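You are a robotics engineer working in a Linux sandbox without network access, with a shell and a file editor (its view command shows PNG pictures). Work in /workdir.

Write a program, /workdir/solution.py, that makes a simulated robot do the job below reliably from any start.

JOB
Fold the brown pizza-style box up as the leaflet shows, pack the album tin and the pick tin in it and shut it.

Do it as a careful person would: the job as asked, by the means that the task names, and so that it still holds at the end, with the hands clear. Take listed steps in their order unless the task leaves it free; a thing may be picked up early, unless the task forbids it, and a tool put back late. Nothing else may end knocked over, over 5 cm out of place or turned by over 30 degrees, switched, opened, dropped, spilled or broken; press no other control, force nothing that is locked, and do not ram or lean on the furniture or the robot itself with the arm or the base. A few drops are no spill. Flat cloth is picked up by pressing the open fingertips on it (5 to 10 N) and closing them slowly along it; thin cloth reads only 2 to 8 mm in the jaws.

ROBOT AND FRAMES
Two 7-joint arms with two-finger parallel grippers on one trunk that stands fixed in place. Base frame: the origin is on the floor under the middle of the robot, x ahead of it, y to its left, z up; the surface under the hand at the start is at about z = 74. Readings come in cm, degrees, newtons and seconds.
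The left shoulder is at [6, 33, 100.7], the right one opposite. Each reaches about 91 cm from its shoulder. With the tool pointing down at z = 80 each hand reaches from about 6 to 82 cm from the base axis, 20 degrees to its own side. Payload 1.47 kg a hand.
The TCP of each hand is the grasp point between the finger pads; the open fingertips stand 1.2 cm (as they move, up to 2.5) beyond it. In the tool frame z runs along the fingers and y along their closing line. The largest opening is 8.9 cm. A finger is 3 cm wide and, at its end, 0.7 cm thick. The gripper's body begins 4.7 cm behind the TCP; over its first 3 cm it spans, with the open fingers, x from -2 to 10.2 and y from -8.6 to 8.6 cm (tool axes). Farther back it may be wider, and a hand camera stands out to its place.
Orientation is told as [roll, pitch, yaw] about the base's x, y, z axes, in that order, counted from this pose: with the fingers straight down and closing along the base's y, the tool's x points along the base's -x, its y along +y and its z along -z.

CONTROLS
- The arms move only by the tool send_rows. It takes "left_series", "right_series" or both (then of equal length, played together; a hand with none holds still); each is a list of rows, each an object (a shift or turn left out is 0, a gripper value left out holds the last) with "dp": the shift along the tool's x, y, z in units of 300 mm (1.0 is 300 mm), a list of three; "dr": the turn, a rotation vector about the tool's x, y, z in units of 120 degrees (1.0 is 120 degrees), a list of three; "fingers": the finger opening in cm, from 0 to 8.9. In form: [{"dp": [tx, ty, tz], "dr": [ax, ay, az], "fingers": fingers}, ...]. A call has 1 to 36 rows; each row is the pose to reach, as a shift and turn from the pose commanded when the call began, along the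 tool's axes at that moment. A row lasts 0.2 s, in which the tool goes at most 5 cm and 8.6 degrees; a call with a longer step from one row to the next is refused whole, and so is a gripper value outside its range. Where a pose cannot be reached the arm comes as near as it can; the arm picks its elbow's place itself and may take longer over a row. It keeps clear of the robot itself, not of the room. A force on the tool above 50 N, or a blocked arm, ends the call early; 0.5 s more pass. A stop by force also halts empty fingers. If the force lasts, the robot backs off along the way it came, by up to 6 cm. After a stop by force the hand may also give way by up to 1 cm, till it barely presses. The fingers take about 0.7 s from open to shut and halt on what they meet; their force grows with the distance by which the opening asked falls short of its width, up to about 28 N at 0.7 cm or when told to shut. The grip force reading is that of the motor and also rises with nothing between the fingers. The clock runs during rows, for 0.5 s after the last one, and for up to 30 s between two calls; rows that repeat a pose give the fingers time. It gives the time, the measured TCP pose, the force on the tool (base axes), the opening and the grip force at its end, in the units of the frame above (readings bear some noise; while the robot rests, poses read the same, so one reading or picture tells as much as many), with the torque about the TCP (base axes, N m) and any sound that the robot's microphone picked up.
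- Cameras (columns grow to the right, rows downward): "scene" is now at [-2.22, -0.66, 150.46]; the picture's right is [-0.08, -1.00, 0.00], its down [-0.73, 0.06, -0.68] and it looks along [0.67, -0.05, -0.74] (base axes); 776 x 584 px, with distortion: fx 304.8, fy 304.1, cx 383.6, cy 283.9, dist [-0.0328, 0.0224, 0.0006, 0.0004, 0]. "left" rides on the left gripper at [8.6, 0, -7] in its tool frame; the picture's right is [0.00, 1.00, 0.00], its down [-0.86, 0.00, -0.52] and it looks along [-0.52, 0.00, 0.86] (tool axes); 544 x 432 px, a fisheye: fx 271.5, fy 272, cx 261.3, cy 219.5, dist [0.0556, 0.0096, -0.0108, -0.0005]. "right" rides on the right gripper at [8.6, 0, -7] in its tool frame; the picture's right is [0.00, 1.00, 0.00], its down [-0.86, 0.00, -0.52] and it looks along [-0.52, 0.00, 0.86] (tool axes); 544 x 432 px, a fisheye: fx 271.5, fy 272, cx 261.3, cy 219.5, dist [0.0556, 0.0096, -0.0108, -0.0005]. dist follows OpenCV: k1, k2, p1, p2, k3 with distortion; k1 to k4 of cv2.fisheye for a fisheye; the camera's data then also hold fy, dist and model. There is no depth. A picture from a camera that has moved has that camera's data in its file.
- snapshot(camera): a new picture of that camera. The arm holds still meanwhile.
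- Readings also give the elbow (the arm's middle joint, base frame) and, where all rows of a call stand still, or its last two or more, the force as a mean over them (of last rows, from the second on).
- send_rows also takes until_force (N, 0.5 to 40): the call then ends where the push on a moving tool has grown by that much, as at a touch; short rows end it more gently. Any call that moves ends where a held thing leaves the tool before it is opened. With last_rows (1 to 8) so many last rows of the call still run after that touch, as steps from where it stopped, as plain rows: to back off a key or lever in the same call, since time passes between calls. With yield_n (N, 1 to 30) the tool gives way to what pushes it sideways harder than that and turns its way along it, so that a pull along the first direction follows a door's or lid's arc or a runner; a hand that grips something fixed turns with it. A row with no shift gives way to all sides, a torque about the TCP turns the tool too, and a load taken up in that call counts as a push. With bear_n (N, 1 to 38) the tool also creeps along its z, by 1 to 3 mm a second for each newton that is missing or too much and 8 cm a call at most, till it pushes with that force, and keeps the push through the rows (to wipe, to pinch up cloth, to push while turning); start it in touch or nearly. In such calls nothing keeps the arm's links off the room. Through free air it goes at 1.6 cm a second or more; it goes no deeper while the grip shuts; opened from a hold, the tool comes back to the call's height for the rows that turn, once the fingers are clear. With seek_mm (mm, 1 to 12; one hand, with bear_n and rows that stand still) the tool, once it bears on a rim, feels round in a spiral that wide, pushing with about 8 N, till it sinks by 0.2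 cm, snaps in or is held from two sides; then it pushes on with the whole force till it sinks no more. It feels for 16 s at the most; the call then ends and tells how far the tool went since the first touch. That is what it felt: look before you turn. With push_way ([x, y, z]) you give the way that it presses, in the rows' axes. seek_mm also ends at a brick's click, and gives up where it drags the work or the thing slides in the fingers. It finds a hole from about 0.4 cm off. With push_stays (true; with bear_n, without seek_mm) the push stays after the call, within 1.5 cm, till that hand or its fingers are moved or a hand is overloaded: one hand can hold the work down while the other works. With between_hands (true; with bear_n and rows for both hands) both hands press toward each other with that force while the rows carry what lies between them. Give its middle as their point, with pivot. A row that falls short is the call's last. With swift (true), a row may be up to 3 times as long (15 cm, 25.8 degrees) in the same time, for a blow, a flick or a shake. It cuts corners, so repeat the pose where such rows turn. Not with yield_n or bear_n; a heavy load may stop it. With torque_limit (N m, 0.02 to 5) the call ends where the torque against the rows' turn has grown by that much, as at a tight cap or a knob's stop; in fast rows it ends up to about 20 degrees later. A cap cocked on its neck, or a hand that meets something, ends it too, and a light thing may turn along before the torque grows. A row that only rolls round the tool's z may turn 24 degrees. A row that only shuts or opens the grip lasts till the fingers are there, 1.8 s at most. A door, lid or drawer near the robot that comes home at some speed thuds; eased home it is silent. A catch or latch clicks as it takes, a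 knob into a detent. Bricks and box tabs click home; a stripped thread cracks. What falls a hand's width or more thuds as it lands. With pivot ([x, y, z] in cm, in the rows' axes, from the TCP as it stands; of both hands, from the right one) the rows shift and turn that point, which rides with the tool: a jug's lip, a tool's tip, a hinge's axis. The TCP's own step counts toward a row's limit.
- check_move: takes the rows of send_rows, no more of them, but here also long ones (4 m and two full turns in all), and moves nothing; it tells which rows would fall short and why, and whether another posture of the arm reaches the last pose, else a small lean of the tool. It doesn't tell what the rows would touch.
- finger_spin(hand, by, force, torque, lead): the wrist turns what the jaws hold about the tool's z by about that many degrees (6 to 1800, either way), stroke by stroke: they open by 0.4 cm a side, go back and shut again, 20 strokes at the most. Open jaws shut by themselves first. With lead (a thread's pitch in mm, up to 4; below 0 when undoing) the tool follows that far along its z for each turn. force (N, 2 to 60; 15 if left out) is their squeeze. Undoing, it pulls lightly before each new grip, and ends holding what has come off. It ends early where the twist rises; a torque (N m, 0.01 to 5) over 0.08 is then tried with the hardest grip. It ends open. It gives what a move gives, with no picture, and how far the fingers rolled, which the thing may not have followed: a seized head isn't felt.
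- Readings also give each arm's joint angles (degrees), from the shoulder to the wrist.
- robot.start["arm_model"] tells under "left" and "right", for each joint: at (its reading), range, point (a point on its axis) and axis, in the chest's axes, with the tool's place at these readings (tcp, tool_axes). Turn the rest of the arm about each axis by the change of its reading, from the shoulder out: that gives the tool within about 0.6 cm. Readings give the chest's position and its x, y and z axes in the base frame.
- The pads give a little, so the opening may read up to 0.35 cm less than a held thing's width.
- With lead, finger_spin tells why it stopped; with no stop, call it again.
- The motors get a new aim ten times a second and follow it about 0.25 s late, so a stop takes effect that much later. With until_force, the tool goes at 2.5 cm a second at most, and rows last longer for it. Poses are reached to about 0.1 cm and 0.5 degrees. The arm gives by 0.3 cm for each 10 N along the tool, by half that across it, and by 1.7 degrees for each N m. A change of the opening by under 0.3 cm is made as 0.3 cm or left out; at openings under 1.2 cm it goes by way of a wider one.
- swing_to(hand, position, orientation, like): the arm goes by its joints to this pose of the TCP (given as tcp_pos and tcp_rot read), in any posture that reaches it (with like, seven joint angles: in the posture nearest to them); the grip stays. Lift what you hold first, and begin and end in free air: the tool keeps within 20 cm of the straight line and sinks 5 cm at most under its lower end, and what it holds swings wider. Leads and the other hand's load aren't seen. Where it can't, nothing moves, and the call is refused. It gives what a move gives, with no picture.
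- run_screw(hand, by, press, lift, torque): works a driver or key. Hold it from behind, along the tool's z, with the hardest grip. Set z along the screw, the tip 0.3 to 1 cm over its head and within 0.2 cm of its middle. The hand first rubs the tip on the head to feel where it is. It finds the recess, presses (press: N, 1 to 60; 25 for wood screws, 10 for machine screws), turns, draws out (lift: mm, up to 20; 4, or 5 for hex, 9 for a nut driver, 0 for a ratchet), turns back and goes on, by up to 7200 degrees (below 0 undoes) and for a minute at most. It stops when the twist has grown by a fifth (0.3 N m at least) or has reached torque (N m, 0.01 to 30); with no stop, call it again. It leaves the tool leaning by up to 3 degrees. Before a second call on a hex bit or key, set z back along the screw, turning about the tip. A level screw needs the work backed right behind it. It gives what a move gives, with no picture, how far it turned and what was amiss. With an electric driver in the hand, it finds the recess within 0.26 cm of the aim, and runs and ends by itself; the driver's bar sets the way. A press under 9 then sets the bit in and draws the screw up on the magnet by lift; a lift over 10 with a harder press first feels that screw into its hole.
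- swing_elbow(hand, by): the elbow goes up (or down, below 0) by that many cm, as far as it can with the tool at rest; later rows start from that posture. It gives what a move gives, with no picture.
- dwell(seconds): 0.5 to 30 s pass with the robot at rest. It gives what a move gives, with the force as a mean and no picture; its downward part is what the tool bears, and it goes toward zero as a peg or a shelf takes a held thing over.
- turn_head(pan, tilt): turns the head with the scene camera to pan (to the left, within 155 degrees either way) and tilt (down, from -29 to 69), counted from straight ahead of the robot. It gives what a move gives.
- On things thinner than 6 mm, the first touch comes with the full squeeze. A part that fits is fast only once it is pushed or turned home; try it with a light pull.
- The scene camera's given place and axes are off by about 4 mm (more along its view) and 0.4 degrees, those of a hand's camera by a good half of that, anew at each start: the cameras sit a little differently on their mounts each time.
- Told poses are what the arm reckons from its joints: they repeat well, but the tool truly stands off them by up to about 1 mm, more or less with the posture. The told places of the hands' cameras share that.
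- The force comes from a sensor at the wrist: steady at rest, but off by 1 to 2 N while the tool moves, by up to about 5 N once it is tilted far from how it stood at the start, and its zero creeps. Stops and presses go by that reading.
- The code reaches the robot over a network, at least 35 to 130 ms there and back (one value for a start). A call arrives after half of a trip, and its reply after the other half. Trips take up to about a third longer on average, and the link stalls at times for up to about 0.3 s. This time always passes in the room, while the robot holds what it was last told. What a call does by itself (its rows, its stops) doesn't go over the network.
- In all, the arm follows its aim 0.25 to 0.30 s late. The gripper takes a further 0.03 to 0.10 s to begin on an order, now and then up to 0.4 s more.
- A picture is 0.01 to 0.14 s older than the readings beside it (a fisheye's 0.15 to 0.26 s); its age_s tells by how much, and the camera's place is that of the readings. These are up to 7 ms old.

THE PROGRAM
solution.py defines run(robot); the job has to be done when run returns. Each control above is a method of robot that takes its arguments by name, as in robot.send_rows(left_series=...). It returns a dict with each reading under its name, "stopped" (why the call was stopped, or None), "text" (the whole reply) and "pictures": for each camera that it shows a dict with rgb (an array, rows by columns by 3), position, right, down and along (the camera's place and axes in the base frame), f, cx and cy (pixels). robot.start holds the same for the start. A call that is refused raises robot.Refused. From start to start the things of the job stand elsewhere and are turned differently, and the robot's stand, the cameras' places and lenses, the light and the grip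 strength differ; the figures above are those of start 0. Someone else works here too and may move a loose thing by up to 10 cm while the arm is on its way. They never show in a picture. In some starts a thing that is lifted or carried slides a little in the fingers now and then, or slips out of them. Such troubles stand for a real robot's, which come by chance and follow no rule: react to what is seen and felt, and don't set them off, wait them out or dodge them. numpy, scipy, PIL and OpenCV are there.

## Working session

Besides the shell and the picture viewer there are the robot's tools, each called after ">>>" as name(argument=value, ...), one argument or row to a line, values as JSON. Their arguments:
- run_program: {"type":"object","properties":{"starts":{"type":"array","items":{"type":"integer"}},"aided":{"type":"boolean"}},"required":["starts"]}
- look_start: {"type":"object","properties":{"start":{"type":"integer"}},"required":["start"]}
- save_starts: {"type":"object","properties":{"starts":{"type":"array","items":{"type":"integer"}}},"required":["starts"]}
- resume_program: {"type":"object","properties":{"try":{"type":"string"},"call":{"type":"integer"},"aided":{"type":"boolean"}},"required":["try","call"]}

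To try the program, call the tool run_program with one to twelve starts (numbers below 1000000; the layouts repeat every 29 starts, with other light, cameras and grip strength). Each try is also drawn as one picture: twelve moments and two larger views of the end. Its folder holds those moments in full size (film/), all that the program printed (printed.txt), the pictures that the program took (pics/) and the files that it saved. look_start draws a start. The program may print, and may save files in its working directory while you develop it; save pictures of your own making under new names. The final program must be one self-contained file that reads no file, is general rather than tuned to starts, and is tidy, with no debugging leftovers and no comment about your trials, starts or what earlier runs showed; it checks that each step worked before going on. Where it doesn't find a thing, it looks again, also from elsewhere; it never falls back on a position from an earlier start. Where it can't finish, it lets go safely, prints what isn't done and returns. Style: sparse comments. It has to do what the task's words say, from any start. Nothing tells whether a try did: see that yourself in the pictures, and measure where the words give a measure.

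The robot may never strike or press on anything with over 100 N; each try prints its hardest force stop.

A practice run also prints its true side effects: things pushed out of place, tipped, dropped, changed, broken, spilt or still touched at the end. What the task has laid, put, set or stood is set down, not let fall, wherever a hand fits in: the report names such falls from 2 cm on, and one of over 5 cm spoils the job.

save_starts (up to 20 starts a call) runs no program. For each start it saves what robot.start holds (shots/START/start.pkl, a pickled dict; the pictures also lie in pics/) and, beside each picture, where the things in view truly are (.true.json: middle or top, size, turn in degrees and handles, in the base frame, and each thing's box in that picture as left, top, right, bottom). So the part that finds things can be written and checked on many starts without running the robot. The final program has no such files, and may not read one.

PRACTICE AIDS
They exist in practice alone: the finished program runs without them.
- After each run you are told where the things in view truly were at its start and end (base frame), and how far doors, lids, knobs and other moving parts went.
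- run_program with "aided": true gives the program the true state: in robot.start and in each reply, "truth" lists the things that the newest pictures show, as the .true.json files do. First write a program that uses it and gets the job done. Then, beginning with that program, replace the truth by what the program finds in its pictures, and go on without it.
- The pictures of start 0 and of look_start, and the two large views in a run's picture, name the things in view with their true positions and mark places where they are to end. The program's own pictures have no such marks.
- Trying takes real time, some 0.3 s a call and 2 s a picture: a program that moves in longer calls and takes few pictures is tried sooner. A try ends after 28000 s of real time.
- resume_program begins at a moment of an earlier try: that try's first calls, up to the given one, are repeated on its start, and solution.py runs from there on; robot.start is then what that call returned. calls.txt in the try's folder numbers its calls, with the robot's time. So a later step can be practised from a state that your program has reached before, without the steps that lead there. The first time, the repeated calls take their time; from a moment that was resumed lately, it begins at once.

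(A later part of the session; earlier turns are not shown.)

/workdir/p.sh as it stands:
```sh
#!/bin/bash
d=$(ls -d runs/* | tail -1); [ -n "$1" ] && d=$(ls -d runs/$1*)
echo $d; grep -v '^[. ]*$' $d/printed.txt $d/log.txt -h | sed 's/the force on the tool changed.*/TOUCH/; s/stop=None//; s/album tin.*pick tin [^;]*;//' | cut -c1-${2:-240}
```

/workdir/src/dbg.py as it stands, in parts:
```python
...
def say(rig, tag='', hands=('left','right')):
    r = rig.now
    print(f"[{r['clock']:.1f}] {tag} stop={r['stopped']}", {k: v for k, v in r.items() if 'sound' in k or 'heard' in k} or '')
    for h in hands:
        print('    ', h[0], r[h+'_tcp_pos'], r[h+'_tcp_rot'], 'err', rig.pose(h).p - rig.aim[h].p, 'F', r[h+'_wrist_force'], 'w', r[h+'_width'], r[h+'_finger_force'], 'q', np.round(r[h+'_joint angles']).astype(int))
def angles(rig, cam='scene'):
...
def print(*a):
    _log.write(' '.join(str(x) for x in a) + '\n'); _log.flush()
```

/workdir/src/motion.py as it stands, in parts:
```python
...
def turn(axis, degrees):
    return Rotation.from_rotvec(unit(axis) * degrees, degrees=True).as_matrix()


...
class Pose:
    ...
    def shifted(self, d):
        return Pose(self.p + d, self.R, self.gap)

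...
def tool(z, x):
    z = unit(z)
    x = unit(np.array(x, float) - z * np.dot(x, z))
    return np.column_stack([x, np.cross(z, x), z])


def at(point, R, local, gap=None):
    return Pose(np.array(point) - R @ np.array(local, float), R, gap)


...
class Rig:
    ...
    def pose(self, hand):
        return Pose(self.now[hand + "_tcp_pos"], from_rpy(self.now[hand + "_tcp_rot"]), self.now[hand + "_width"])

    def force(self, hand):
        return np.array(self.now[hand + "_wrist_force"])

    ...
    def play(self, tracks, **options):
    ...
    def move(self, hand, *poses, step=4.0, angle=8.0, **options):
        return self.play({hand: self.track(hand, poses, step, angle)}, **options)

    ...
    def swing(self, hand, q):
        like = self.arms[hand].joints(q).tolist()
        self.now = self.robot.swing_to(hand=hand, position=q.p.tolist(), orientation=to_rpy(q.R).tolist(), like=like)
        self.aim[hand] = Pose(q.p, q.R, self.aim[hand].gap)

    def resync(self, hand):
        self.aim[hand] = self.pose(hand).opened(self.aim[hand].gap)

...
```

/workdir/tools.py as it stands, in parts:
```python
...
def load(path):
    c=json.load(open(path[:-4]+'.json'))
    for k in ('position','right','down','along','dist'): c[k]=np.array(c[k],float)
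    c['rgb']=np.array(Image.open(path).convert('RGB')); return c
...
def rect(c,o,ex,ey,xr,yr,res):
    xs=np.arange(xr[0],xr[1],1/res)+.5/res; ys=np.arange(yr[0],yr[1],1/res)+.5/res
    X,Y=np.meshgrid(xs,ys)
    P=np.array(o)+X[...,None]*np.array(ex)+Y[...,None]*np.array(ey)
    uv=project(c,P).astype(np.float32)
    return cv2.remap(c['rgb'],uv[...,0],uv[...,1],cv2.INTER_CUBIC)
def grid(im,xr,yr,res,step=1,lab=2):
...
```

```bash
cd /workdir; ./p.sh "" 170
```

```text
runs/008_start0
[14.7] hold  
     l [59.37, -2.85, 76.71] [17.2, 0.5, -179.5] err [ 0.26 -0.04 -0.58] F [-5.0, 3.4, 14.9] w 0.0 22.3 q [25 42  6 94 17 36 17]
[19.3] table stop=stopped in row 8 (right hand): TOUCH
     r [45.7, -10.8, 76.44] [0.1, 0.0, 90.6] err [0. 0. 0.] F [0.1, -0.3, 0.1] w 0.0 22.8 q [ 26  18   3 132  -2  30 120]
[23.0] edge  
     l [59.39, -2.87, 76.71] [17.2, 0.7, -179.5] err [ 0.28 -0.06 -0.58] F [-3.1, 2.4, 14.0] w 0.0 22.5 q [25 42  6 94 17 36 17]
     r [46.71, -10.62, 76.68] [0.1, 0.0, 90.6] err [1.01 0.18 0.14] F [-2.2, -0.5, 4.1] w 0.0 22.3 q [ 26  19   3 130  -2  31 119]
[24.7] arc 4  
     r [47.34, -10.68, 76.83] [0.1, 0.0, 90.6] err [ 0.62 -0.06 -0.22] F [0.0, -0.2, -0.1] w 0.0 22.8 q [ 25  20   3 128  -2  32 119]
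   TRUTH BOX [61.4, -7.6, 74.1] -179.0 t0;  right side=0; front wall=0; right back ear=0; wall top=-0; right front ear=0; inner wall=-0; left side=0; left front ear=0; ba
[26.6] arc 10  
     r [48.39, -10.66, 77.29] [0.1, 0.0, 90.6] err [ 0.98  0.02 -0.09] F [-0.1, -0.5, 0.0] w 0.0 22.4 q [ 25  20   3 126  -2  33 118]
   TRUTH BOX [61.4, -7.6, 74.1] -179.0 t0;  right side=0; front wall=0; right back ear=0; wall top=-0; right front ear=0; inner wall=-0; left side=0; left front ear=0; ba
[28.4] arc 20  
     r [49.58, -10.69, 77.99] [0.1, 0.0, 90.6] err [ 0.95 -0.03 -0.18] F [-0.1, -0.5, 0.0] w 0.0 23.2 q [ 24  21   3 124  -2  35 118]
[30.2] arc 30  
     r [50.61, -10.68, 78.4] [0.1, 0.0, 90.6] err [ 0.64  0.01 -0.42] F [-0.3, -0.5, 0.1] w 0.0 22.7 q [ 24  22   2 122  -2  37 117]
   TRUTH BOX [61.4, -7.6, 74.1] -179.0 t0;  right side=0; front wall=0; right back ear=0; wall top=-0; right front ear=0; inner wall=-0; back wall=0; left side=0; left fr
[32.0] arc 45  
     r [52.01, -10.62, 79.12] [0.1, 0.0, 90.6] err [ 0.57  0.05 -0.37] F [0.0, -0.3, 0.2] w 0.0 23.1 q [ 24  23   2 118  -1  39 116]
[33.8] arc 60  
     r [53.56, -10.61, 79.37] [0.1, 0.0, 90.6] err [ 0.46 -0.   -0.58] F [0.0, -0.3, 0.1] w 0.0 22.9 q [ 23  25   2 115  -1  40 115]
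   TRUTH BOX [61.4, -7.7, 74.1] -179.0 t0;  front wall=0; right side=0; wall top=-0; right back ear=0; right front ear=0; inner wall=-0; back wall=0; left side=0; left fr
[35.6] release  
     l [59.42, -2.89, 76.7] [17.2, 0.6, -179.5] err [ 0.31 -0.08 -0.59] F [-3.9, 3.4, 15.4] w 0.0 22.6 q [25 43  6 94 17 36 17]
     r [48.5, -10.7, 81.33] [0.1, 0.0, 90.7] err [-0.06 -0.03 -0.04] F [0.2, -0.4, 0.1] w 0.0 22.7 q [ 25  15   3 126  -1  39 118]
   TRUTH BOX [61.4, -7.7, 74.1] -179.0 t0;  front wall=0; right side=0; wall top=-0; right back ear=0; right front ear=0; inner wall=-0; left side=0; left front ear=0; ba
```

```bash
cd /workdir; cat > e2.py <<'EOF'

def run(robot):
    rig = Rig(robot)
    R1 = tool(-Z, X)
    rig.swing('right', Pose([50, -40, 95], R1))
    def touch(R, gap, local, tag):
        rig.move('right', at([44.5, -22, 74.7], R, local, gap), step=3)
        rig.move('right', at([44.5, -22, 73.5], R, local), step=0.1, until_force=2)
        q = rig.pose('right'); d = q.R.T @ -Z
        print(tag, 'down in tool', np.round(d, 4).tolist(), 'h', round(q.p[2] - 74, 3), 'F', rig.force('right'), 'w', rig.now['right_width'], rig.now['stopped'] is not None)
        rig.move('right', rig.aim['right'].shifted([0, 0, 1.5]))
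    for t in (0, 5, 10, 20, 30, 45, 60):
        R = turn(X, t) @ R1
        s = np.sign((R.T @ -Z)[1]) or 1
        touch(R, 8.9, [0, s * 5.1, 1.25 ], f'open x{t}')
    rig.move('right', Pose([44.5, -22, 82], R1, 0.0))
    for t in (0, 10, 20, 30, 45):
        R = turn(X, t) @ R1
        s = np.sign((R.T @ -Z)[1]) or 1
        touch(R, 0.0, [0, s * 0.7, 2.5 ], f'closed x{t}')
    R1 = tool(-Z, Y)
    rig.move('right', Pose([44.5, -22, 82], R1, 0.0))
    for t in (10, 20, 30, 45, 60):
        R = turn(X, t) @ R1
        s = np.sign((R.T @ -Z)[0]) or 1
        touch(R, 0.0, [s * 1.5, 0, 2.5], f'closed y{t}')
    rig.move('right', Pose([44.5, -22, 82], R1, 0.0))
EOF
cat src/motion.py src/dbg.py e2.py > solution.py
```

```text
(no output)
```

>>> run_program(
  starts=[0],
)

```text
start 0: the program ran to its end; ended at 85 s after 55 calls; force stops 0; side effects: none; picture: runs/009_start0/film.png
truly, at the start (base frame, cm): brown pizza-style box middle [61.2, -7.5, 74.1], turned -179.0 degrees; album tin middle [82.6, 0.3, 74.9], turned -102.0 degrees; brown pizza-style box inside top [61.2, -7.6, 74.3], turned -179.0 degrees; pick tin middle [81.2, -20.4, 74.8], turned 120.0 degrees; brown pizza-style box right lid wing middle [50.7, -28.1, 74.1], turned to 0.0 degrees (shut 90.0, open 0.0); brown pizza-style box right back ear middle [49.5, -17.9, 74.1], turned to 0.0 degrees (shut 90.0, open 0.0); brown pizza-style box right front ear middle [49.2, 2.6, 74.1], turned to -0.0 degrees (shut 90.0, open 0.0); brown pizza-style box lid middle [61.4, -27.6, 74.1], turned to 0.0 degrees (shut 90.0, open 0.0); brown pizza-style box inner wall middle [61.0, 8.8, 74.1], turned to -0.0 degrees (shut 90.0, open 0.0); brown pizza-style box wall top middle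 [61.0, 5.8, 74.1], turned to -0.0 degrees (shut 90.0, open 0.0); brown pizza-style box lid flap middle [61.5, -36.9, 74.1], turned to 0.0 degrees (shut 90.0, open 0.0); brown pizza-style box front wall middle [61.0, 2.9, 74.1], turned to -0.0 degrees (shut 90.0, open 0.0); brown pizza-style box back wall middle [61.3, -17.8, 74.1], turned to -0.0 degrees (shut 90.0, open 0.0); brown pizza-style box right side middle [49.3, -7.6, 74.1], turned to -0.0 degrees (shut 90.0, open 0.0); brown pizza-style box left lid wing middle [72.1, -27.8, 74.1], turned to 0.0 degrees (shut 90.0, open 0.0); brown pizza-style box left front ear middle [72.8, 2.9, 74.1], turned to -0.0 degrees (shut 90.0, open 0.0)
truly, at the end (base frame, cm): brown pizza-style box middle [61.2, -7.5, 74.1], turned -179.0 degrees; album tin middle [82.6, 0.3, 74.9], turned -102.0 degrees; brown pizza-style box inside top [61.2, -7.6, 74.3], turned -179.0 degrees; pick tin middle [81.2, -20.4, 74.8], turned 120.0 degrees; brown pizza-style box right back ear middle [49.5, -17.9, 74.1], turned to 0.0 degrees (shut 90.0, open 0.0); brown pizza-style box right lid wing middle [50.7, -28.1, 74.1], turned to 0.0 degrees (shut 90.0, open 0.0); brown pizza-style box right side middle [49.3, -7.6, 74.1], turned to -0.0 degrees (shut 90.0, open 0.0); brown pizza-style box back wall middle [61.3, -17.8, 74.1], turned to -0.0 degrees (shut 90.0, open 0.0); brown pizza-style box lid middle [61.4, -27.6, 74.1], turned to 0.0 degrees (shut 90.0, open 0.0); brown pizza-style box lid flap middle [61.5, -36.9, 74.1], turned to 0.0 degrees (shut 90.0, open 0.0); brown pizza-style box right front ear middle [49.2, 2.6, 74.1], turned to -0.0 degrees (shut 90.0, open 0.0); brown pizza-style box left lid wing middle [72.1,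 -27.8, 74.1], turned to 0.0 degrees (shut 90.0, open 0.0); brown pizza-style box left back ear middle [73.1, -17.6, 74.1], turned to 0.0 degrees (shut 90.0, open 0.0); brown pizza-style box front wall middle [61.0, 2.9, 74.1], turned to -0.0 degrees (shut 90.0, open 0.0); brown pizza-style box inner wall middle [61.0, 8.8, 74.1], turned to -0.0 degrees (shut 90.0, open 0.0); brown pizza-style box left side middle [73.0, -7.3, 74.1], turned to -0.0 degrees (shut 90.0, open 0.0)
truly, parts that move: brown pizza-style box right lid wing turns from 90 (shut) to 0 (open) degrees: 0 at the start, 0 to 0 on the way, 0 at the end; brown pizza-style box right back ear turns from 90 (shut) to 0 (open) degrees: 0 at the start, 0 to 0 on the way, 0 at the end; brown pizza-style box right front ear turns from 90 (shut) to 0 (open) degrees: -0 at the start, -0 to -0 on the way, -0 at the end; brown pizza-style box lid turns from 90 (shut) to 0 (open) degrees: 0 at the start, 0 to 0 on the way, 0 at the end; brown pizza-style box inner wall turns from 90 (shut) to 0 (open) degrees: -0 at the start, -0 to -0 on the way, -0 at the end; brown pizza-style box wall top turns from 90 (shut) to 0 (open) degrees: -0 at the start, -0 to -0 on the way, -0 at the end; brown pizza-style box lid flap turns from 90 (shut) to 0 (open) degrees: 0 at the start, 0 to 0 on the way, 0 at the end; brown pizza-style box front wall turns from 90 (shut) to 0 (open) degrees: -0 at the start, -0 to -0 on the way, -0 at the end
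```

```bash
cd /workdir; ./p.sh "" 170; python3 -c "
from PIL import Image
a=Image.open('runs/003_start0/pics/025_right.png').crop((210,230,310,330)).resize((700,700),Image.BICUBIC).point(lambda v:min(255,int((v/255)**.5*330)))
b=Image.open('runs/003_start0/pics/017_right.png').crop((90,250,220,380)).resize((700,700),Image.BICUBIC).point(lambda v:min(255,int((v/255)**.5*300)))
W=Image.new('RGB',(1400,700));W.paste(a,(0,0));W.paste(b,(700,0));W.save('v1.png')"
```

```text
runs/009_start0
open x0 down in tool [0.0, 0.0017, 1.0] h 1.22 F [ 0.1 -0.2  0.3] w 8.87 True
open x5 down in tool [0.0017, 0.0837, 0.9965] h 1.6 F [ 0.2 -0.2  0.5] w 8.87 True
open x10 down in tool [0.0017, 0.1719, 0.9851] h 2.06 F [-0.1 -0.5  0.5] w 8.87 True
open x20 down in tool [-0.007, 0.3404, 0.9403] h 2.85 F [ 0.  -0.2  0.3] w 8.87 True
open x30 down in tool [0.0035, 0.503, 0.8643] h 3.57 F [-0.1 -0.2  0.8] w 8.87 True
open x45 down in tool [0.0, 0.7046, 0.7096] h 4.43 F [-0.2 -0.4  1.4] w 8.87 True
open x60 down in tool [-0.0017, 0.8669, 0.4985] h 5.26 F [ 0.  -0.6  1.1] w 8.87 True
closed x0 down in tool [0.0, 0.007, 1.0] h 2.43 F [ 0.  -0.3  0.3] w 0.0 True
closed x10 down in tool [0.0, 0.1736, 0.9848] h 2.46 F [ 0.4 -0.5  0.3] w 0.0 True
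closed x20 down in tool [0.0035, 0.342, 0.9397] h 2.44 F [ 0.1 -0.5  0.6] w 0.0 True
closed x30 down in tool [0.0017, 0.497, 0.8678] h 2.31 F [ 0.2 -0.7  0.7] w 0.0 True
closed x45 down in tool [-0.0017, 0.7096, 0.7046] h 2.08 F [ 0.3 -0.8  0.4] w 0.0 True
closed y10 down in tool [-0.1702, -0.0017, 0.9854] h 2.64 F [ 0.3 -0.4  0.7] w 0.0 True
closed y20 down in tool [-0.3371, 0.0, 0.9415] h 2.77 F [ 0.3 -0.5  0.7] w 0.0 True
closed y30 down in tool [-0.506, -0.003, 0.8625] h 2.84 F [ 0.4 -0.9  0.5] w 0.0 True
closed y45 down in tool [-0.7059, -0.0012, 0.7083] h 2.75 F [ 0.3 -0.6  0.6] w 0.0 True
closed y60 down in tool [-0.8652, 0.0061, 0.5015] h 2.48 F [ 0.4 -1.1  0.4] w 0.0 True
```

View /workdir/v1.png

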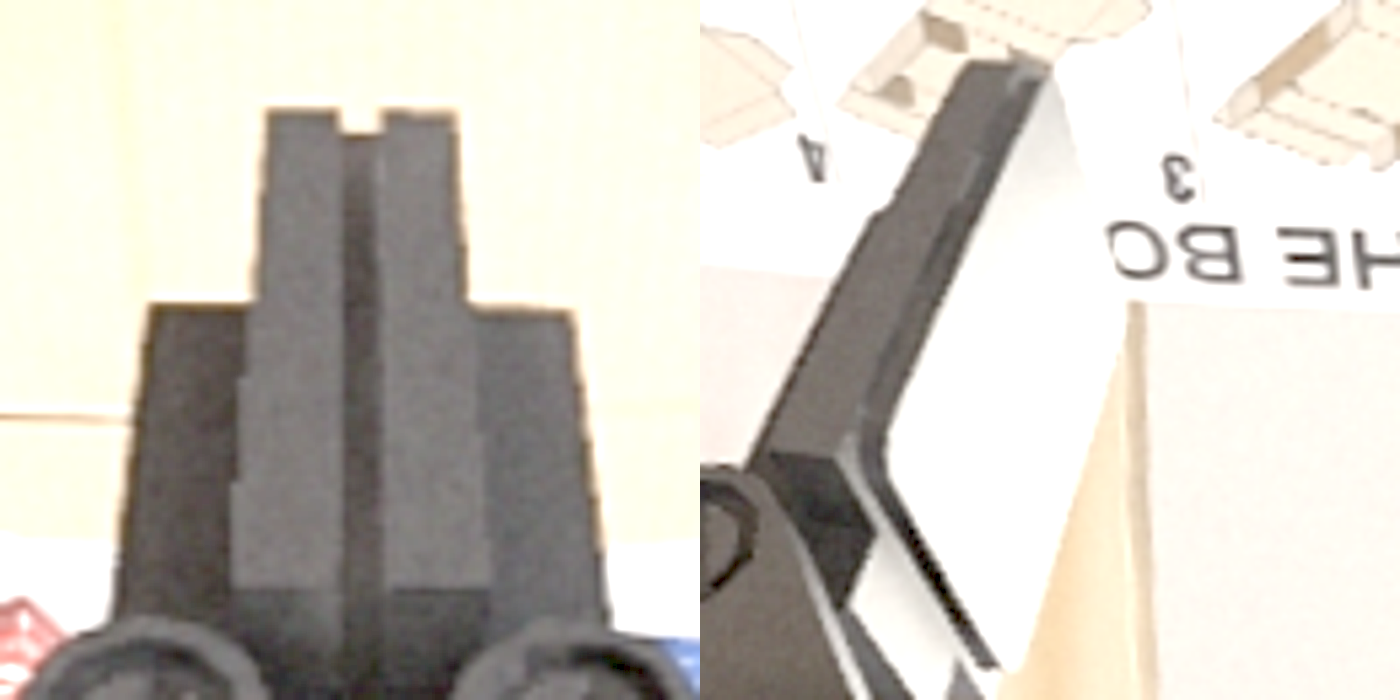

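```bash
cd /workdir; cat > e2.py <<'EOF'

def run(robot):
    rig = Rig(robot)
    O = np.array([61.17, -7.5, 74.0]); B = turn(Z, 0.7)
    W = lambda u, v, z: O + B @ np.array([u, v, z])
    RL = B @ tool([0, -0.45, -1], X); RR = B @ tool([0.08, 0, -1], -Y)
    rig.swing('left', Pose([55, 20, 98], RL))
    rig.swing('right', Pose([45, -20, 95], RR))
    rig.move('left', at(W(0, 5, 0.9), RL, [0, 0, 2.5], 0.0))
    rig.play({'left': [rig.aim['left']] * 8}, bear_n=15, push_stays=True, push_way=(RL.T @ -Z).tolist()); say(rig, 'hold', ['left'])
    s = np.sign((RR.T @ -X)[1])
    tipL = [0, s * 4.44, 1.2]
    rig.move('right', at(W(-14.8, -4, 1), RR, tipL, 8.9))
    rig.move('right', at(W(-14.8, -4, -.5), RR, tipL), step=0.15, until_force=3); say(rig, 'table', ['right'])
    rig.move('right', rig.aim['right'].shifted([0, 0, 0.05]))
    way = (RR.T @ B @ X).tolist()
    rig.play({'right': [rig.aim['right']] * 8}, bear_n=4, push_way=way); say(rig, 'edge'); rig.resync('right')
    def delta(t0, t1, r=5.25):
        t0, t1 = np.radians([t0, t1])
        return B @ [r * (np.cos(t0) - np.cos(t1)), 0, r * (np.sin(t1) - np.sin(t0))]
    t0 = 0
    for t in (4, 10, 20, 30, 45, 60):
        a = rig.aim['right']
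        m = np.radians((t + t0) / 2)
        way = (RR.T @ B @ [np.cos(m), 0, -np.sin(m)]).tolist()
        rig.play({'right': [a.shifted(delta(t0, x)) for x in np.linspace(t0, t, 7)[1:]]}, bear_n=4, push_way=way); say(rig, f'arc {t}', ['right']); rig.resync('right')
        t0 = t
        if t in (4, 10, 30, 60): angles(rig, 'right')
    rig.move('right', rig.aim['right'].shifted(B @ [-1, 0, 3]), step=1); say(rig, 'release'); angles(rig, 'right')
EOF
cat src/motion.py src/dbg.py e2.py > solution.py
```

```text
(no output)
```

>>> run_program(
  starts=[0],
  aided=true,
)

```text
start 0: the program ran to its end; ended at 34 s after 20 calls; force stops 0; side effects: mailer is still touched; picture: runs/010_start0/film.png
truly, at the start (base frame, cm): brown pizza-style box middle [61.2, -7.5, 74.1], turned -179.0 degrees; album tin middle [82.6, 0.3, 74.9], turned -102.0 degrees; brown pizza-style box inside top [61.2, -7.6, 74.3], turned -179.0 degrees; pick tin middle [81.2, -20.4, 74.8], turned 120.0 degrees; brown pizza-style box right lid wing middle [50.7, -28.1, 74.1], turned to 0.0 degrees (shut 90.0, open 0.0); brown pizza-style box right back ear middle [49.5, -17.9, 74.1], turned to 0.0 degrees (shut 90.0, open 0.0); brown pizza-style box right front ear middle [49.2, 2.6, 74.1], turned to -0.0 degrees (shut 90.0, open 0.0); brown pizza-style box lid middle [61.4, -27.6, 74.1], turned to 0.0 degrees (shut 90.0, open 0.0); brown pizza-style box inner wall middle [61.0, 8.8, 74.1], turned to -0.0 degrees (shut 90.0, open 0.0); brown pizza-style box wall top middle [61.0, 5.8, 74.1], turned to -0.0 degrees (shut 90.0, open 0.0); brown pizza-style box lid flap middle [61.5, -36.9, 74.1], turned to 0.0 degrees (shut 90.0, open 0.0); brown pizza-style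 box front wall middle [61.0, 2.9, 74.1], turned to -0.0 degrees (shut 90.0, open 0.0); brown pizza-style box back wall middle [61.3, -17.8, 74.1], turned to -0.0 degrees (shut 90.0, open 0.0); brown pizza-style box right side middle [49.3, -7.6, 74.1], turned to -0.0 degrees (shut 90.0, open 0.0); brown pizza-style box left lid wing middle [72.1, -27.8, 74.1], turned to 0.0 degrees (shut 90.0, open 0.0); brown pizza-style box left front ear middle [72.8, 2.9, 74.1], turned to -0.0 degrees (shut 90.0, open 0.0)
truly, at the end (base frame, cm): brown pizza-style box middle [61.4, -7.6, 74.1], turned -179.0 degrees; album tin middle [82.6, 0.3, 74.9], turned -102.0 degrees; brown pizza-style box inside top [61.4, -7.8, 74.3], turned -179.0 degrees; pick tin middle [81.2, -20.4, 74.8], turned 120.0 degrees; brown pizza-style box front wall middle [61.3, 2.7, 74.2], turned to 0.0 degrees (shut 90.0, open 0.0); brown pizza-style box wall top middle [61.3, 5.7, 74.2], turned to -0.0 degrees (shut 90.0, open 0.0); brown pizza-style box inner wall middle [61.2, 8.7, 74.2], turned to -0.0 degrees (shut 90.0, open 0.0); brown pizza-style box back wall middle [61.5, -17.9, 74.1], turned to 0.0 degrees (shut 90.0, open 0.0); brown pizza-style box right side middle [49.6, -7.7, 74.1], turned to 0.0 degrees (shut 90.0, open 0.0); brown pizza-style box right back ear middle [49.7, -18.0, 74.2], turned to 0.0 degrees (shut 90.0, open 0.0); brown pizza-style box right front ear middle [49.5, 2.5, 74.2], turned to 0.0 degrees (shut 90.0, open 0.0); brown pizza-style box left front ear middle [73.1, 2.8, 74.2], turned to 0.0 degrees (shut 90.0, open 0.0); brown pizza-style box left side middle [73.2, -7.5, 74.2], turned to 0.0 degrees (shut 90.0, open 0.0); brown pizza-style box lid middle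 [61.6, -27.7, 74.2], turned to -0.0 degrees (shut 90.0, open 0.0); brown pizza-style box left back ear middle [73.3, -17.7, 74.2], turned to 0.0 degrees (shut 90.0, open 0.0); brown pizza-style box right lid wing middle [50.9, -28.2, 74.2], turned to 0.0 degrees (shut 90.0, open 0.0)
truly, parts that move: brown pizza-style box right lid wing turns from 90 (shut) to 0 (open) degrees: 0 at the start, 0 to 0 on the way, 0 at the end; brown pizza-style box right back ear turns from 90 (shut) to 0 (open) degrees: 0 at the start, 0 to 0 on the way, 0 at the end; brown pizza-style box right front ear turns from 90 (shut) to 0 (open) degrees: -0 at the start, -0 to -0 on the way, 0 at the end; brown pizza-style box lid turns from 90 (shut) to 0 (open) degrees: 0 at the start, 0 to 0 on the way, -0 at the end; brown pizza-style box inner wall turns from 90 (shut) to 0 (open) degrees: -0 at the start, -0 to -0 on the way, -0 at the end; brown pizza-style box wall top turns from 90 (shut) to 0 (open) degrees: -0 at the start, -0 to -0 on the way, -0 at the end; brown pizza-style box lid flap turns from 90 (shut) to 0 (open) degrees: 0 at the start, 0 to 0 on the way, 0 at the end; brown pizza-style box front wall turns from 90 (shut) to 0 (open) degrees: -0 at the start, -0 to -0 on the way, 0 at the end
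```

```bash
cd /workdir; ./p.sh "" 190
```

```text
runs/010_start0
[14.6] hold  
     l [61.25, -1.5, 76.61] [24.7, 0.4, -179.3] err [ 0.15 -0.03 -0.57] F [-4.8, 3.0, 14.9] w 0.0 22.6 q [22 44  7 93 30 35  3]
[18.8] table stop=stopped in row 9 (right hand): TOUCH
     r [50.67, -11.63, 75.64] [-4.7, -0.1, 90.9] err [0. 0. 0.] F [0.3, -0.3, 0.2] w 8.87 0.0 q [ 25  23   1 127  -5  26 120]
[21.7] edge  
     l [61.31, -1.53, 76.64] [24.7, 0.5, -179.3] err [ 0.21 -0.06 -0.54] F [-3.4, 2.3, 14.2] w 0.0 23.2 q [22 44  7 93 30 35  3]
     r [51.71, -11.57, 75.84] [-4.4, -0.1, 90.9] err [1.04 0.06 0.15] F [-2.2, -1.3, 4.0] w 8.87 0.3 q [ 24  24   1 124  -5  27 119]
[23.5] arc 4  
     r [52.2, -11.62, 76.04] [-4.7, -0.1, 90.9] err [ 0.48 -0.05 -0.17] F [0.0, -0.4, 0.2] w 8.87 0.0 q [ 24  25   1 124  -5  27 118]
   TRUTH BOX [61.4, -7.6, 74.1] -179.0 t0;  front wall=0; right side=0; right back ear=0; wall top=-0; inner wall=-0; back wall=0; right front ear=0; left front ear=0; left side=0; right lid
[25.3] arc 10  
     r [53.2, -11.6, 76.4] [-4.7, -0.1, 90.8] err [ 0.93  0.02 -0.19] F [-0.1, -0.2, 0.3] w 8.87 0.1 q [ 24  25   1 122  -5  29 118]
   TRUTH BOX [61.4, -7.6, 74.1] -179.0 t0;  front wall=0; right side=0; wall top=-0; right back ear=0; inner wall=-0; back wall=0; right front ear=0; left front ear=0; left side=0; right lid
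[27.1] arc 20  
     r [54.4, -11.62, 77.11] [-4.7, -0.1, 90.9] err [ 0.96 -0.02 -0.17] F [-0.1, -0.2, 0.2] w 8.87 0.1 q [ 23  26   1 119  -4  31 117]
[28.9] arc 30  
     r [55.51, -11.57, 77.56] [-4.7, -0.1, 90.9] err [ 0.72  0.05 -0.38] F [0.1, -0.3, 0.1] w 8.87 0.0 q [ 23  27   1 117  -4  32 116]
   TRUTH BOX [61.4, -7.6, 74.1] -179.0 t0;  front wall=0; wall top=-0; right side=0; right back ear=0; back wall=0; inner wall=-0; right front ear=0; left front ear=0; left side=0; right lid
[30.7] arc 45  
     r [56.85, -11.54, 78.24] [-4.7, -0.1, 90.9] err [ 0.51  0.02 -0.41] F [0.1, -0.3, 0.2] w 8.87 0.1 q [ 22  28   1 114  -4  34 115]
[32.5] arc 60  
     r [58.39, -11.53, 78.48] [-4.7, -0.1, 90.9] err [ 0.45 -0.   -0.59] F [0.2, -0.4, 0.0] w 8.87 0.1 q [ 22  30   1 110  -4  36 114]
   TRUTH BOX [61.4, -7.6, 74.1] -179.0 t0;  front wall=0; wall top=-0; back wall=0; inner wall=-0; right side=0; right back ear=0; right front ear=0; left front ear=0; left side=0; left back
[33.9] release  
     l [61.33, -1.55, 76.64] [24.7, 0.5, -179.3] err [ 0.23 -0.08 -0.54] F [-2.8, 2.0, 13.9] w 0.0 22.6 q [22 44  7 93 30 35  3]
     r [57.39, -11.48, 81.49] [-4.7, -0.1, 90.9] err [-0.    0.06  0.01] F [0.1, -0.5, -0.1] w 8.87 0.1 q [ 22  25   1 112  -3  39 115]
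   TRUTH BOX [61.4, -7.6, 74.1] -179.0 t0;  front wall=0; wall top=-0; inner wall=-0; back wall=0; right side=0; right back ear=0; right front ear=0; left front ear=0; left side=0; lid=-0; l
```

```bash
cd /workdir; cat > e2.py <<'EOF'

def run(robot):
    rig = Rig(robot)
    O = np.array([61.17, -7.5, 74.0]); B = turn(Z, 0.7)
    W = lambda u, v, z: O + B @ np.array([u, v, z])
    RL = B @ tool([0, -0.45, -1], X); RR = B @ tool([0.0, 0, -1], -Y)
    rig.swing('left', Pose([55, 20, 98], RL))
    rig.swing('right', Pose([45, -20, 95], RR))
    rig.move('left', at(W(3, 8, 0.9), RL, [0, 0, 2.5], 0.0))
    rig.play({'left': [rig.aim['left']] * 8}, bear_n=10, push_stays=True, push_way=(RL.T @ -Z).tolist()); say(rig, 'hold', ['left'])
    def probe(R, tip, gap, tag):
        rig.move('right', at(W(-14.7, -4, 6), R, tip, gap))
        rig.move('right', at(W(-14.7, -4, 0.8), R, tip, gap))
        rig.move('right', at(W(-14.7, -4, -.5), R, tip), step=0.15, until_force=3); say(rig, 'table ' + tag, ['right'])
        for i in range(10):
            rig.play({'right': [rig.aim['right'].shifted(B @ [0.08, 0, 0])] * 3})
            q = rig.pose('right'); print('   ', B.T @ (q.p + q.R @ tip - O), rig.force('right'))
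            if rig.force('right')[0] < -1.5: break
        a = rig.aim['right']
        for t in (2, 4, 7, 10, 15, 20, 30):
            r = 5.25; tt = np.radians(t)
            rig.play({'right': [a.shifted(B @ [r * (1 - np.cos(tt)) + 0.004 * t, 0, r * np.sin(tt)])] * 3})
            q = rig.pose('right'); print('   arc', t, B.T @ (q.p + q.R @ tip - O), rig.force('right'))
            if t in (4, 10, 30): angles(rig, 'right')
        rig.move('right', rig.aim['right'].shifted(B @ [-2, 0, 3]), step=1); angles(rig, 'right')
    R = B @ tool([0.06, 0, -1], -Y)
    probe(R, np.array([0, np.sign((R.T @ -X)[1]) * 4.44, 1.2]), 8.9, 'pad')
    R = B @ tool([0.0, 0, -1], X)
    probe(R, np.array([1.47, 0, 2.45]), 0.0, 'side')
EOF
cat src/motion.py src/dbg.py e2.py > solution.py
```

```text
(no output)
```

>>> run_program(
  starts=[0],
  aided=true,
)

```text
start 0: the program ran to its end; ended at 63 s after 50 calls; force stops 0; side effects: mailer front is still touched; picture: runs/011_start0/film.png
truly, at the start (base frame, cm): brown pizza-style box middle [61.2, -7.5, 74.1], turned -179.0 degrees; album tin middle [82.6, 0.3, 74.9], turned -102.0 degrees; brown pizza-style box inside top [61.2, -7.6, 74.3], turned -179.0 degrees; pick tin middle [81.2, -20.4, 74.8], turned 120.0 degrees; brown pizza-style box right lid wing middle [50.7, -28.1, 74.1], turned to 0.0 degrees (shut 90.0, open 0.0); brown pizza-style box right back ear middle [49.5, -17.9, 74.1], turned to 0.0 degrees (shut 90.0, open 0.0); brown pizza-style box right front ear middle [49.2, 2.6, 74.1], turned to -0.0 degrees (shut 90.0, open 0.0); brown pizza-style box lid middle [61.4, -27.6, 74.1], turned to 0.0 degrees (shut 90.0, open 0.0); brown pizza-style box inner wall middle [61.0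, 8.8, 74.1], turned to -0.0 degrees (shut 90.0, open 0.0); brown pizza-style box wall top middle [61.0, 5.8, 74.1], turned to -0.0 degrees (shut 90.0, open 0.0); brown pizza-style box lid flap middle [61.5, -36.9, 74.1], turned to 0.0 degrees (shut 90.0, open 0.0); brown pizza-style box front wall middle [61.0, 2.9, 74.1], turned to -0.0 degrees (shut 90.0, open 0.0); brown pizza-style box back wall middle [61.3, -17.8, 74.1], turned to -0.0 degrees (shut 90.0, open 0.0); brown pizza-style box right side middle [49.3, -7.6, 74.1], turned to -0.0 degrees (shut 90.0, open 0.0); brown pizza-style box left lid wing middle [72.1, -27.8, 74.1], turned to 0.0 degrees (shut 90.0, open 0.0); brown pizza-style box left front ear middle [72.8, 2.9, 74.1], turned to -0.0 degrees (shut 90.0, open 0.0)
truly, at the end (base frame, cm): brown pizza-style box middle [61.6, -7.7, 74.2], turned -179.0 degrees; album tin middle [82.6, 0.3, 74.9], turned -102.0 degrees; brown pizza-style box inside top [61.6, -7.8, 74.3], turned -179.0 degrees; pick tin middle [81.2, -20.4, 74.8], turned 120.0 degrees; brown pizza-style box front wall middle [61.4, 2.7, 74.1], turned to 0.3 degrees (shut 90.0, open 0.0); brown pizza-style box wall top middle [61.3, 5.7, 74.1], turned to 0.0 degrees (shut 90.0, open 0.0); brown pizza-style box inner wall middle [61.3, 8.6, 74.2], turned to -0.0 degrees (shut 90.0, open 0.0); brown pizza-style box left front ear middle [73.2, 2.8, 74.2], turned to 1.2 degrees (shut 90.0, open 0.0); brown pizza-style box right side middle [49.8, -7.9, 74.2], turned to 0.8 degrees (shut 90.0, open 0.0); brown pizza-style box right back ear middle [50.0, -18.1, 74.3], turned to -0.0 degrees (shut 90.0, open 0.0); brown pizza-style box left side middle [73.4, -7.4, 74.2], turned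 to 0.0 degrees (shut 90.0, open 0.0); brown pizza-style box right front ear middle [49.6, 2.4, 74.2], turned to 0.9 degrees (shut 90.0, open 0.0); brown pizza-style box right lid wing middle [51.3, -28.3, 74.2], turned to 0.0 degrees (shut 90.0, open 0.0); brown pizza-style box back wall middle [61.8, -18.0, 74.2], turned to -0.4 degrees (shut 90.0, open 0.0); brown pizza-style box left back ear middle [73.6, -17.7, 74.2], turned to -0.0 degrees (shut 90.0, open 0.0); brown pizza-style box lid middle [62.0, -27.8, 74.2], turned to -0.1 degrees (shut 90.0, open 0.0)
truly, parts that move: brown pizza-style box right lid wing turns from 90 (shut) to 0 (open) degrees: 0 at the start, 0 to 0 on the way, 0 at the end; brown pizza-style box right back ear turns from 90 (shut) to 0 (open) degrees: 0 at the start, 0 to 0 on the way, -0 at the end; brown pizza-style box right front ear turns from 90 (shut) to 0 (open) degrees: -0 at the start, -0 to 0.9 on the way, 0.9 at the end; brown pizza-style box lid turns from 90 (shut) to 0 (open) degrees: 0 at the start, -0.3 to 0.1 on the way, -0.1 at the end; brown pizza-style box inner wall turns from 90 (shut) to 0 (open) degrees: -0 at the start, -0 to -0 on the way, -0 at the end; brown pizza-style box wall top turns from 90 (shut) to 0 (open) degrees: -0 at the start, -0 to -0 on the way, 0 at the end; brown pizza-style box lid flap turns from 90 (shut) to 0 (open) degrees: 0 at the start, 0 to 0 on the way, 0 at the end; brown pizza-style box front wall turns from 90 (shut) to 0 (open) degrees: -0 at the start, -0 to 1.1 on the way, 0.3 at the end
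```

```bash
cd /workdir; ./p.sh "" 150
```

```text
runs/011_start0
[14.6] hold  
     l [64.26, 1.54, 76.64] [24.5, 0.1, -179.5] err [ 0.2  -0.02 -0.54] F [-3.9, 2.5, 10.3] w 0.0 22.3 q [18 46  6 88 29 40  2]
[19.1] table pad stop=stopped in row 7 (right hand): TOUCH
     r [50.85, -11.65, 75.53] [-3.5, 0.0, 90.6] err [0. 0. 0.] F [0.2, -0.2, 0.2] w 8.87 0.1 q [ 23  24   3 126  -6  28 120]
    [-14.65  -4.03   0.09] [ 0.2 -0.4  0.2]
    [-14.57  -4.02   0.07] [ 0.3 -0.6  0.6]
    [-14.49  -4.03   0.05] [ 0.1 -0.4  0. ]
    [-14.43  -4.04   0.07] [ 0.  -0.5  0.1]
    [-14.33  -3.95   0.08] [-0.1 -0.3  0. ]
    [-14.26  -3.97   0.08] [ 0.1 -0.2  0.2]
    [-14.22  -3.99   0.09] [-1.4 -0.6  0.3]
    [-14.17  -4.02   0.1 ] [-1.8 -1.  -0.1]
   arc 2 [-14.14  -4.03   0.2 ] [-2.  -1.  -0.4]
   arc 4 [-14.06  -4.05   0.37] [-2.1 -1.1 -0.8]
   TRUTH BOX [61.5, -7.6, 74.2] -179.0 t0;  front wall=0; right side=3; wall top=0; right back ear=-0; inner wall=0; left front ear=0; back wall=-0; l
   arc 7 [-13.98  -3.96   0.71] [ 0.1 -0.4  0.1]
   arc 10 [-13.96  -3.97   0.96] [ 0.1 -0.3  0.1]
   TRUTH BOX [61.5, -7.6, 74.2] -179.0 t0;  front wall=0; right side=1; wall top=0; right back ear=-0; inner wall=0; left front ear=0; back wall=-0; l
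   arc 15 [-13.86  -3.99   1.41] [ 0.1 -0.4  0. ]
   arc 20 [-13.7   -3.99   1.9 ] [ 0.1 -0.5  0.2]
   arc 30 [-13.23  -3.93   2.7 ] [ 0.2 -0.4  0.1]
   TRUTH BOX [61.5, -7.6, 74.2] -179.0 t0;  front wall=0; wall top=0; right side=1; right back ear=-0; inner wall=0; left front ear=0; back wall=-0; l
   TRUTH BOX [61.5, -7.6, 74.2] -179.0 t0;  front wall=0; wall top=0; right side=1; inner wall=0; left front ear=0; right back ear=-0; left side=0; ba
[44.3] table side stop=stopped in row 8 (right hand): TOUCH
     r [45.04, -11.68, 76.43] [-0.1, -0.1, -179.3] err [0. 0. 0.] F [0.3, -0.3, 0.3] w 0.0 22.5 q [ 14  17  14 134  -8  30  34]
    [-14.64  -3.97  -0.04] [ 0.2 -0.3  0.2]
    [-14.55  -3.98  -0.02] [ 0.3 -0.4  0.2]
    [-14.48  -3.99   0.01] [ 0.2 -0.4  0.2]
    [-14.42  -3.99  -0.  ] [ 0.3 -0.3  0.2]
    [-14.3   -3.99  -0.03] [ 0.2 -0.4  0.3]
    [-14.2   -4.    -0.01] [ 0.1 -0.4  0.2]
    [-14.15  -4.02  -0.01] [-0.2 -0.3  0.3]
    [-14.14  -4.03  -0.03] [-2.  -0.4  0.4]
   arc 2 [-14.13  -4.03   0.01] [-2.3 -1.5 -0.2]
   arc 4 [-14.07  -4.02   0.22] [-2.2 -1.4 -0.9]
   TRUTH BOX [61.5, -7.6, 74.2] -179.0 t1;  front wall=0; wall top=0; right side=3; right back ear=-0; inner wall=-0; left front ear=0; left side=0; r
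   arc 7 [-14.03  -4.04   0.51] [-1.8 -1.2 -0.6]
   arc 10 [-14.    -3.96   0.83] [-2.3 -0.7  0.1]
   TRUTH BOX [61.6, -7.7, 74.3] -179.0 t1;  front wall=1; wall top=0; right side=4; inner wall=-0; right back ear=-0; left front ear=1; left side=0; r
   arc 15 [-13.77  -3.97   1.31] [ 0.3 -0.3 -0.1]
   arc 20 [-13.61  -3.98   1.74] [ 0.2 -0.3  0. ]
   arc 30 [-13.23  -3.98   2.55] [ 0.3 -0.4 -0.1]
   TRUTH BOX [61.6, -7.7, 74.2] -179.0 t0;  front wall=0; wall top=0; right side=1; inner wall=-0; right back ear=-0; left front ear=1; left side=0; r
   TRUTH BOX [61.6, -7.7, 74.2] -179.0 t0;  front wall=0; wall top=0; inner wall=-0; left front ear=1; right side=1; right back ear=-0; left side=0; r
```

```bash
cd /workdir; cat > e2.py <<'EOF'

def run(robot):
    rig = Rig(robot)
    O = np.array([61.17, -7.5, 74.0]); B = turn(Z, 0.7)
    W = lambda u, v, z: O + B @ np.array([u, v, z])
    RL = B @ tool([0, -0.45, -1], X); R = B @ tool([0.0, 0, -1], X)
    rig.swing('left', Pose([55, 20, 98], RL))
    rig.swing('right', Pose([45, -20, 95], R))
    rig.move('left', at(W(0, 5, 0.9), RL, [0, 0, 2.5], 0.0))
    rig.play({'left': [rig.aim['left']] * 8}, bear_n=20, push_stays=True, push_way=(RL.T @ -Z).tolist()); say(rig, 'hold', ['left'])
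    tip = np.array([1.47, 0, 2.45])
    def where(tag=''):
        q = rig.pose('right'); p = B.T @ (q.p + q.R @ tip - O); print('   ', tag, p, rig.force('right'), rig.force('left')); return p
    rig.move('right', at(W(-14.7, -3, 0.8), R, tip, 0.0))
    rig.move('right', at(W(-14.7, -3, -.5), R, tip), step=0.15, until_force=3); where()
    for i in range(12):
        rig.play({'right': [rig.aim['right'].shifted(B @ [0.1, 0, 0])] * 1})
        p = where()
        if rig.force('right')[0] < -3.5: break
    p = B.T @ (rig.aim['right'].p + R @ tip - O)
    r = 5.25
    def arc(t):
        tt = np.radians(t)
        return at(W(*(p + [r * (1 - np.cos(tt)) + min(0.01 * t, 0.2), 0, r * np.sin(tt)])), B @ turn(Y, -min(t * 1.5, 25)) @ B.T @ R, tip)
    for ts in ((2, 5, 9, 14, 20), (25, 30, 35), (42, 50)):
        rig.play({'right': [arc(t) for t in ts]}); where(f'arc {ts[-1]}'); angles(rig, 'right')
    rig.move('right', rig.aim['right'].shifted(B @ [-5, 0, 1]), step=1); angles(rig, 'right')
    robot.dwell(seconds=5); angles(rig, 'right')
EOF
cat src/motion.py src/dbg.py e2.py > solution.py
```

```text
(no output)
```

>>> run_program(
  starts=[0],
  aided=true,
)

```text
start 0: the program ran to its end; ended at 34 s after 24 calls; force stops 0; side effects: mailer is still touched; picture: runs/012_start0/film.png
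truly, at the start (base frame, cm): brown pizza-style box middle [61.2, -7.5, 74.1], turned -179.0 degrees; album tin middle [82.6, 0.3, 74.9], turned -102.0 degrees; brown pizza-style box inside top [61.2, -7.6, 74.3], turned -179.0 degrees; pick tin middle [81.2, -20.4, 74.8], turned 120.0 degrees; brown pizza-style box right lid wing middle [50.7, -28.1, 74.1], turned to 0.0 degrees (shut 90.0, open 0.0); brown pizza-style box right back ear middle [49.5, -17.9, 74.1], turned to 0.0 degrees (shut 90.0, open 0.0); brown pizza-style box right front ear middle [49.2, 2.6, 74.1], turned to -0.0 degrees (shut 90.0, open 0.0); brown pizza-style box lid middle [61.4, -27.6, 74.1], turned to 0.0 degrees (shut 90.0, open 0.0); brown pizza-style box inner wall middle [61.0, 8.8, 74.1], turned to -0.0 degrees (shut 90.0, open 0.0); brown pizza-style box wall top middle [61.0, 5.8, 74.1], turned to -0.0 degrees (shut 90.0, open 0.0); brown pizza-style box lid flap middle [61.5, -36.9, 74.1], turned to 0.0 degrees (shut 90.0, open 0.0); brown pizza-style box front wall middle [61.0, 2.9, 74.1], turned to -0.0 degrees (shut 90.0, open 0.0); brown pizza-style box back wall middle [61.3, -17.8, 74.1], turned to -0.0 degrees (shut 90.0, open 0.0); brown pizza-style box right side middle [49.3, -7.6, 74.1], turned to -0.0 degrees (shut 90.0, open 0.0); brown pizza-style box left lid wing middle [72.1, -27.8, 74.1], turned to 0.0 degrees (shut 90.0, open 0.0); brown pizza-style box left front ear middle [72.8, 2.9, 74.1], turned to -0.0 degrees (shut 90.0, open 0.0)
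truly, at the end (base frame, cm): brown pizza-style box middle [61.8, -7.7, 74.1], turned -179.0 degrees; album tin middle [82.6, 0.3, 74.9], turned -102.0 degrees; brown pizza-style box inside top [61.8, -7.9, 74.3], turned -179.0 degrees; pick tin middle [81.2, -20.4, 74.8], turned 120.0 degrees; brown pizza-style box front wall middle [61.6, 2.6, 74.2], turned to 0.0 degrees (shut 90.0, open 0.0); brown pizza-style box wall top middle [61.5, 5.6, 74.2], turned to -0.0 degrees (shut 90.0, open 0.0); brown pizza-style box inner wall middle [61.4, 8.6, 74.2], turned to -0.0 degrees (shut 90.0, open 0.0); brown pizza-style box right side middle [50.0, -8.0, 74.2], turned to 0.4 degrees (shut 90.0, open 0.0); brown pizza-style box right front ear middle [49.8, 2.3, 74.2], turned to 0.0 degrees (shut 90.0, open 0.0); brown pizza-style box left front ear middle [73.4, 2.9, 74.2], turned to 0.0 degrees (shut 90.0, open 0.0); brown pizza-style box right back ear middle [50.3, -18.2, 74.2], turned to 0.0 degrees (shut 90.0, open 0.0); brown pizza-style box left side middle [73.6, -7.4, 74.2], turned to 0.1 degrees (shut 90.0, open 0.0); brown pizza-style box back wall middle [62.1, -18.0, 74.1], turned to 0.0 degrees (shut 90.0, open 0.0); brown pizza-style box left back ear middle [73.9, -17.6, 74.2], turned to 0.0 degrees (shut 90.0, open 0.0); brown pizza-style box right lid wing middle [51.6, -28.4, 74.2], turned to 0.0 degrees (shut 90.0, open 0.0); brown pizza-style box lid middle [62.3, -27.8, 74.2], turned to -0.0 degrees (shut 90.0, open 0.0)
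truly, parts that move: brown pizza-style box right lid wing turns from 90 (shut) to 0 (open) degrees: 0 at the start, 0 to 0 on the way, 0 at the end; brown pizza-style box right back ear turns from 90 (shut) to 0 (open) degrees: 0 at the start, 0 to 0 on the way, 0 at the end; brown pizza-style box right front ear turns from 90 (shut) to 0 (open) degrees: -0 at the start, -0 to -0 on the way, 0 at the end; brown pizza-style box lid turns from 90 (shut) to 0 (open) degrees: 0 at the start, 0 to 0 on the way, -0 at the end; brown pizza-style box inner wall turns from 90 (shut) to 0 (open) degrees: -0 at the start, -0 to -0 on the way, -0 at the end; brown pizza-style box wall top turns from 90 (shut) to 0 (open) degrees: -0 at the start, -0 to -0 on the way, -0 at the end; brown pizza-style box lid flap turns from 90 (shut) to 0 (open) degrees: 0 at the start, 0 to 0 on the way, 0 at the end; brown pizza-style box front wall turns from 90 (shut) to 0 (open) degrees: -0 at the start, -0 to -0 on the way, 0 at the end
```

```bash
cd /workdir; ./p.sh "" 170
```

```text
runs/012_start0
[12.0] hold  
     l [61.32, -1.6, 76.59] [24.8, 0.6, -179.4] err [ 0.22 -0.13 -0.59] F [-6.2, 4.6, 20.2] w 0.0 22.6 q [22 44  7 93 30 35  3]
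     [-14.79  -3.     0.  ] [ 0.1 -0.3  0.2] [-5.6  4.1 20.2]
     [-14.69  -3.    -0.02] [ 0.  -0.1  0.1] [-5.6  4.  20.1]
     [-14.54  -2.98  -0.04] [-0.2 -0.1  0.9] [-5.4  3.9 19.7]
     [-14.48  -3.01  -0.01] [-0.1 -0.2 -0.1] [-5.5  3.8 20. ]
     [-14.3   -3.    -0.01] [ 0.  -0.2  0.1] [-5.5  3.9 19.7]
     [-14.24  -2.98   0.01] [ 0.1 -0.1  0. ] [-5.4  3.8 19.7]
     [-14.21  -2.98  -0.01] [-1.6 -0.2  0.3] [-5.1  3.7 19.7]
     [-14.2   -3.01  -0.02] [-3.4 -0.7  0.7] [-4.4  3.4 19.2]
     [-14.1   -3.05  -0.03] [-4.7 -0.9  1.2] [-2.9  2.3 18.4]
    arc 20 [-13.36  -3.     1.8 ] [-0.1 -0.3  0.7] [-1.4  1.4 19.4]
   TRUTH BOX [61.8, -7.7, 74.1] -179.0 t0;  front wall=0; right side=0; wall top=-0; right back ear=0; inner wall=-0; right front ear=0; left front ear=0; left side=0; ba
    arc 35 [-12.77  -2.94   3.04] [-0.2 -0.1  0.5] [-1.9  1.5 19.9]
   TRUTH BOX [61.8, -7.7, 74.1] -179.0 t0;  front wall=0; right side=0; wall top=-0; right back ear=0; inner wall=-0; right front ear=0; left front ear=0; left side=0; ba
    arc 50 [-11.83  -2.97   3.98] [-0.2 -0.6  0.2] [-1.7  1.8 19.9]
   TRUTH BOX [61.8, -7.7, 74.1] -179.0 t0;  front wall=0; right side=0; wall top=-0; right back ear=0; inner wall=-0; right front ear=0; left front ear=0; left side=0; ba
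   TRUTH BOX [61.8, -7.7, 74.1] -179.0 t0;  front wall=0; wall top=-0; inner wall=-0; right side=0; right front ear=0; left front ear=0; right back ear=0; left side=0; ba
   TRUTH BOX [61.8, -7.7, 74.1] -179.0 t0;  front wall=0; wall top=-0; inner wall=-0; right side=0; right front ear=0; left front ear=0; right back ear=0; left side=0; ba
```

```bash
cd /workdir; python3 -c "
from tools import *
import pickle
ims=[]
for s in (0,5,8,17,18,22,25,26,27):
    c=pickle.load(open(f'shots/{s}/start.pkl','rb'))['pictures']['scene']
    xr=(-70,60);yr=(-100,-15)
    im=rect(c,[0,0,74.0],[0,-1,0],[-1,0,0],xr,yr,4.7)
    im=grid(im,xr,yr,4.7,10,10); cv2.putText(im,str(s),(20,380),0,1,(255,255,0),2); ims.append(im)
Image.fromarray(np.vstack([np.hstack(ims[i:i+3]) for i in (0,3,6)])).save('v1.png')
"
```

```text
(no output)
```

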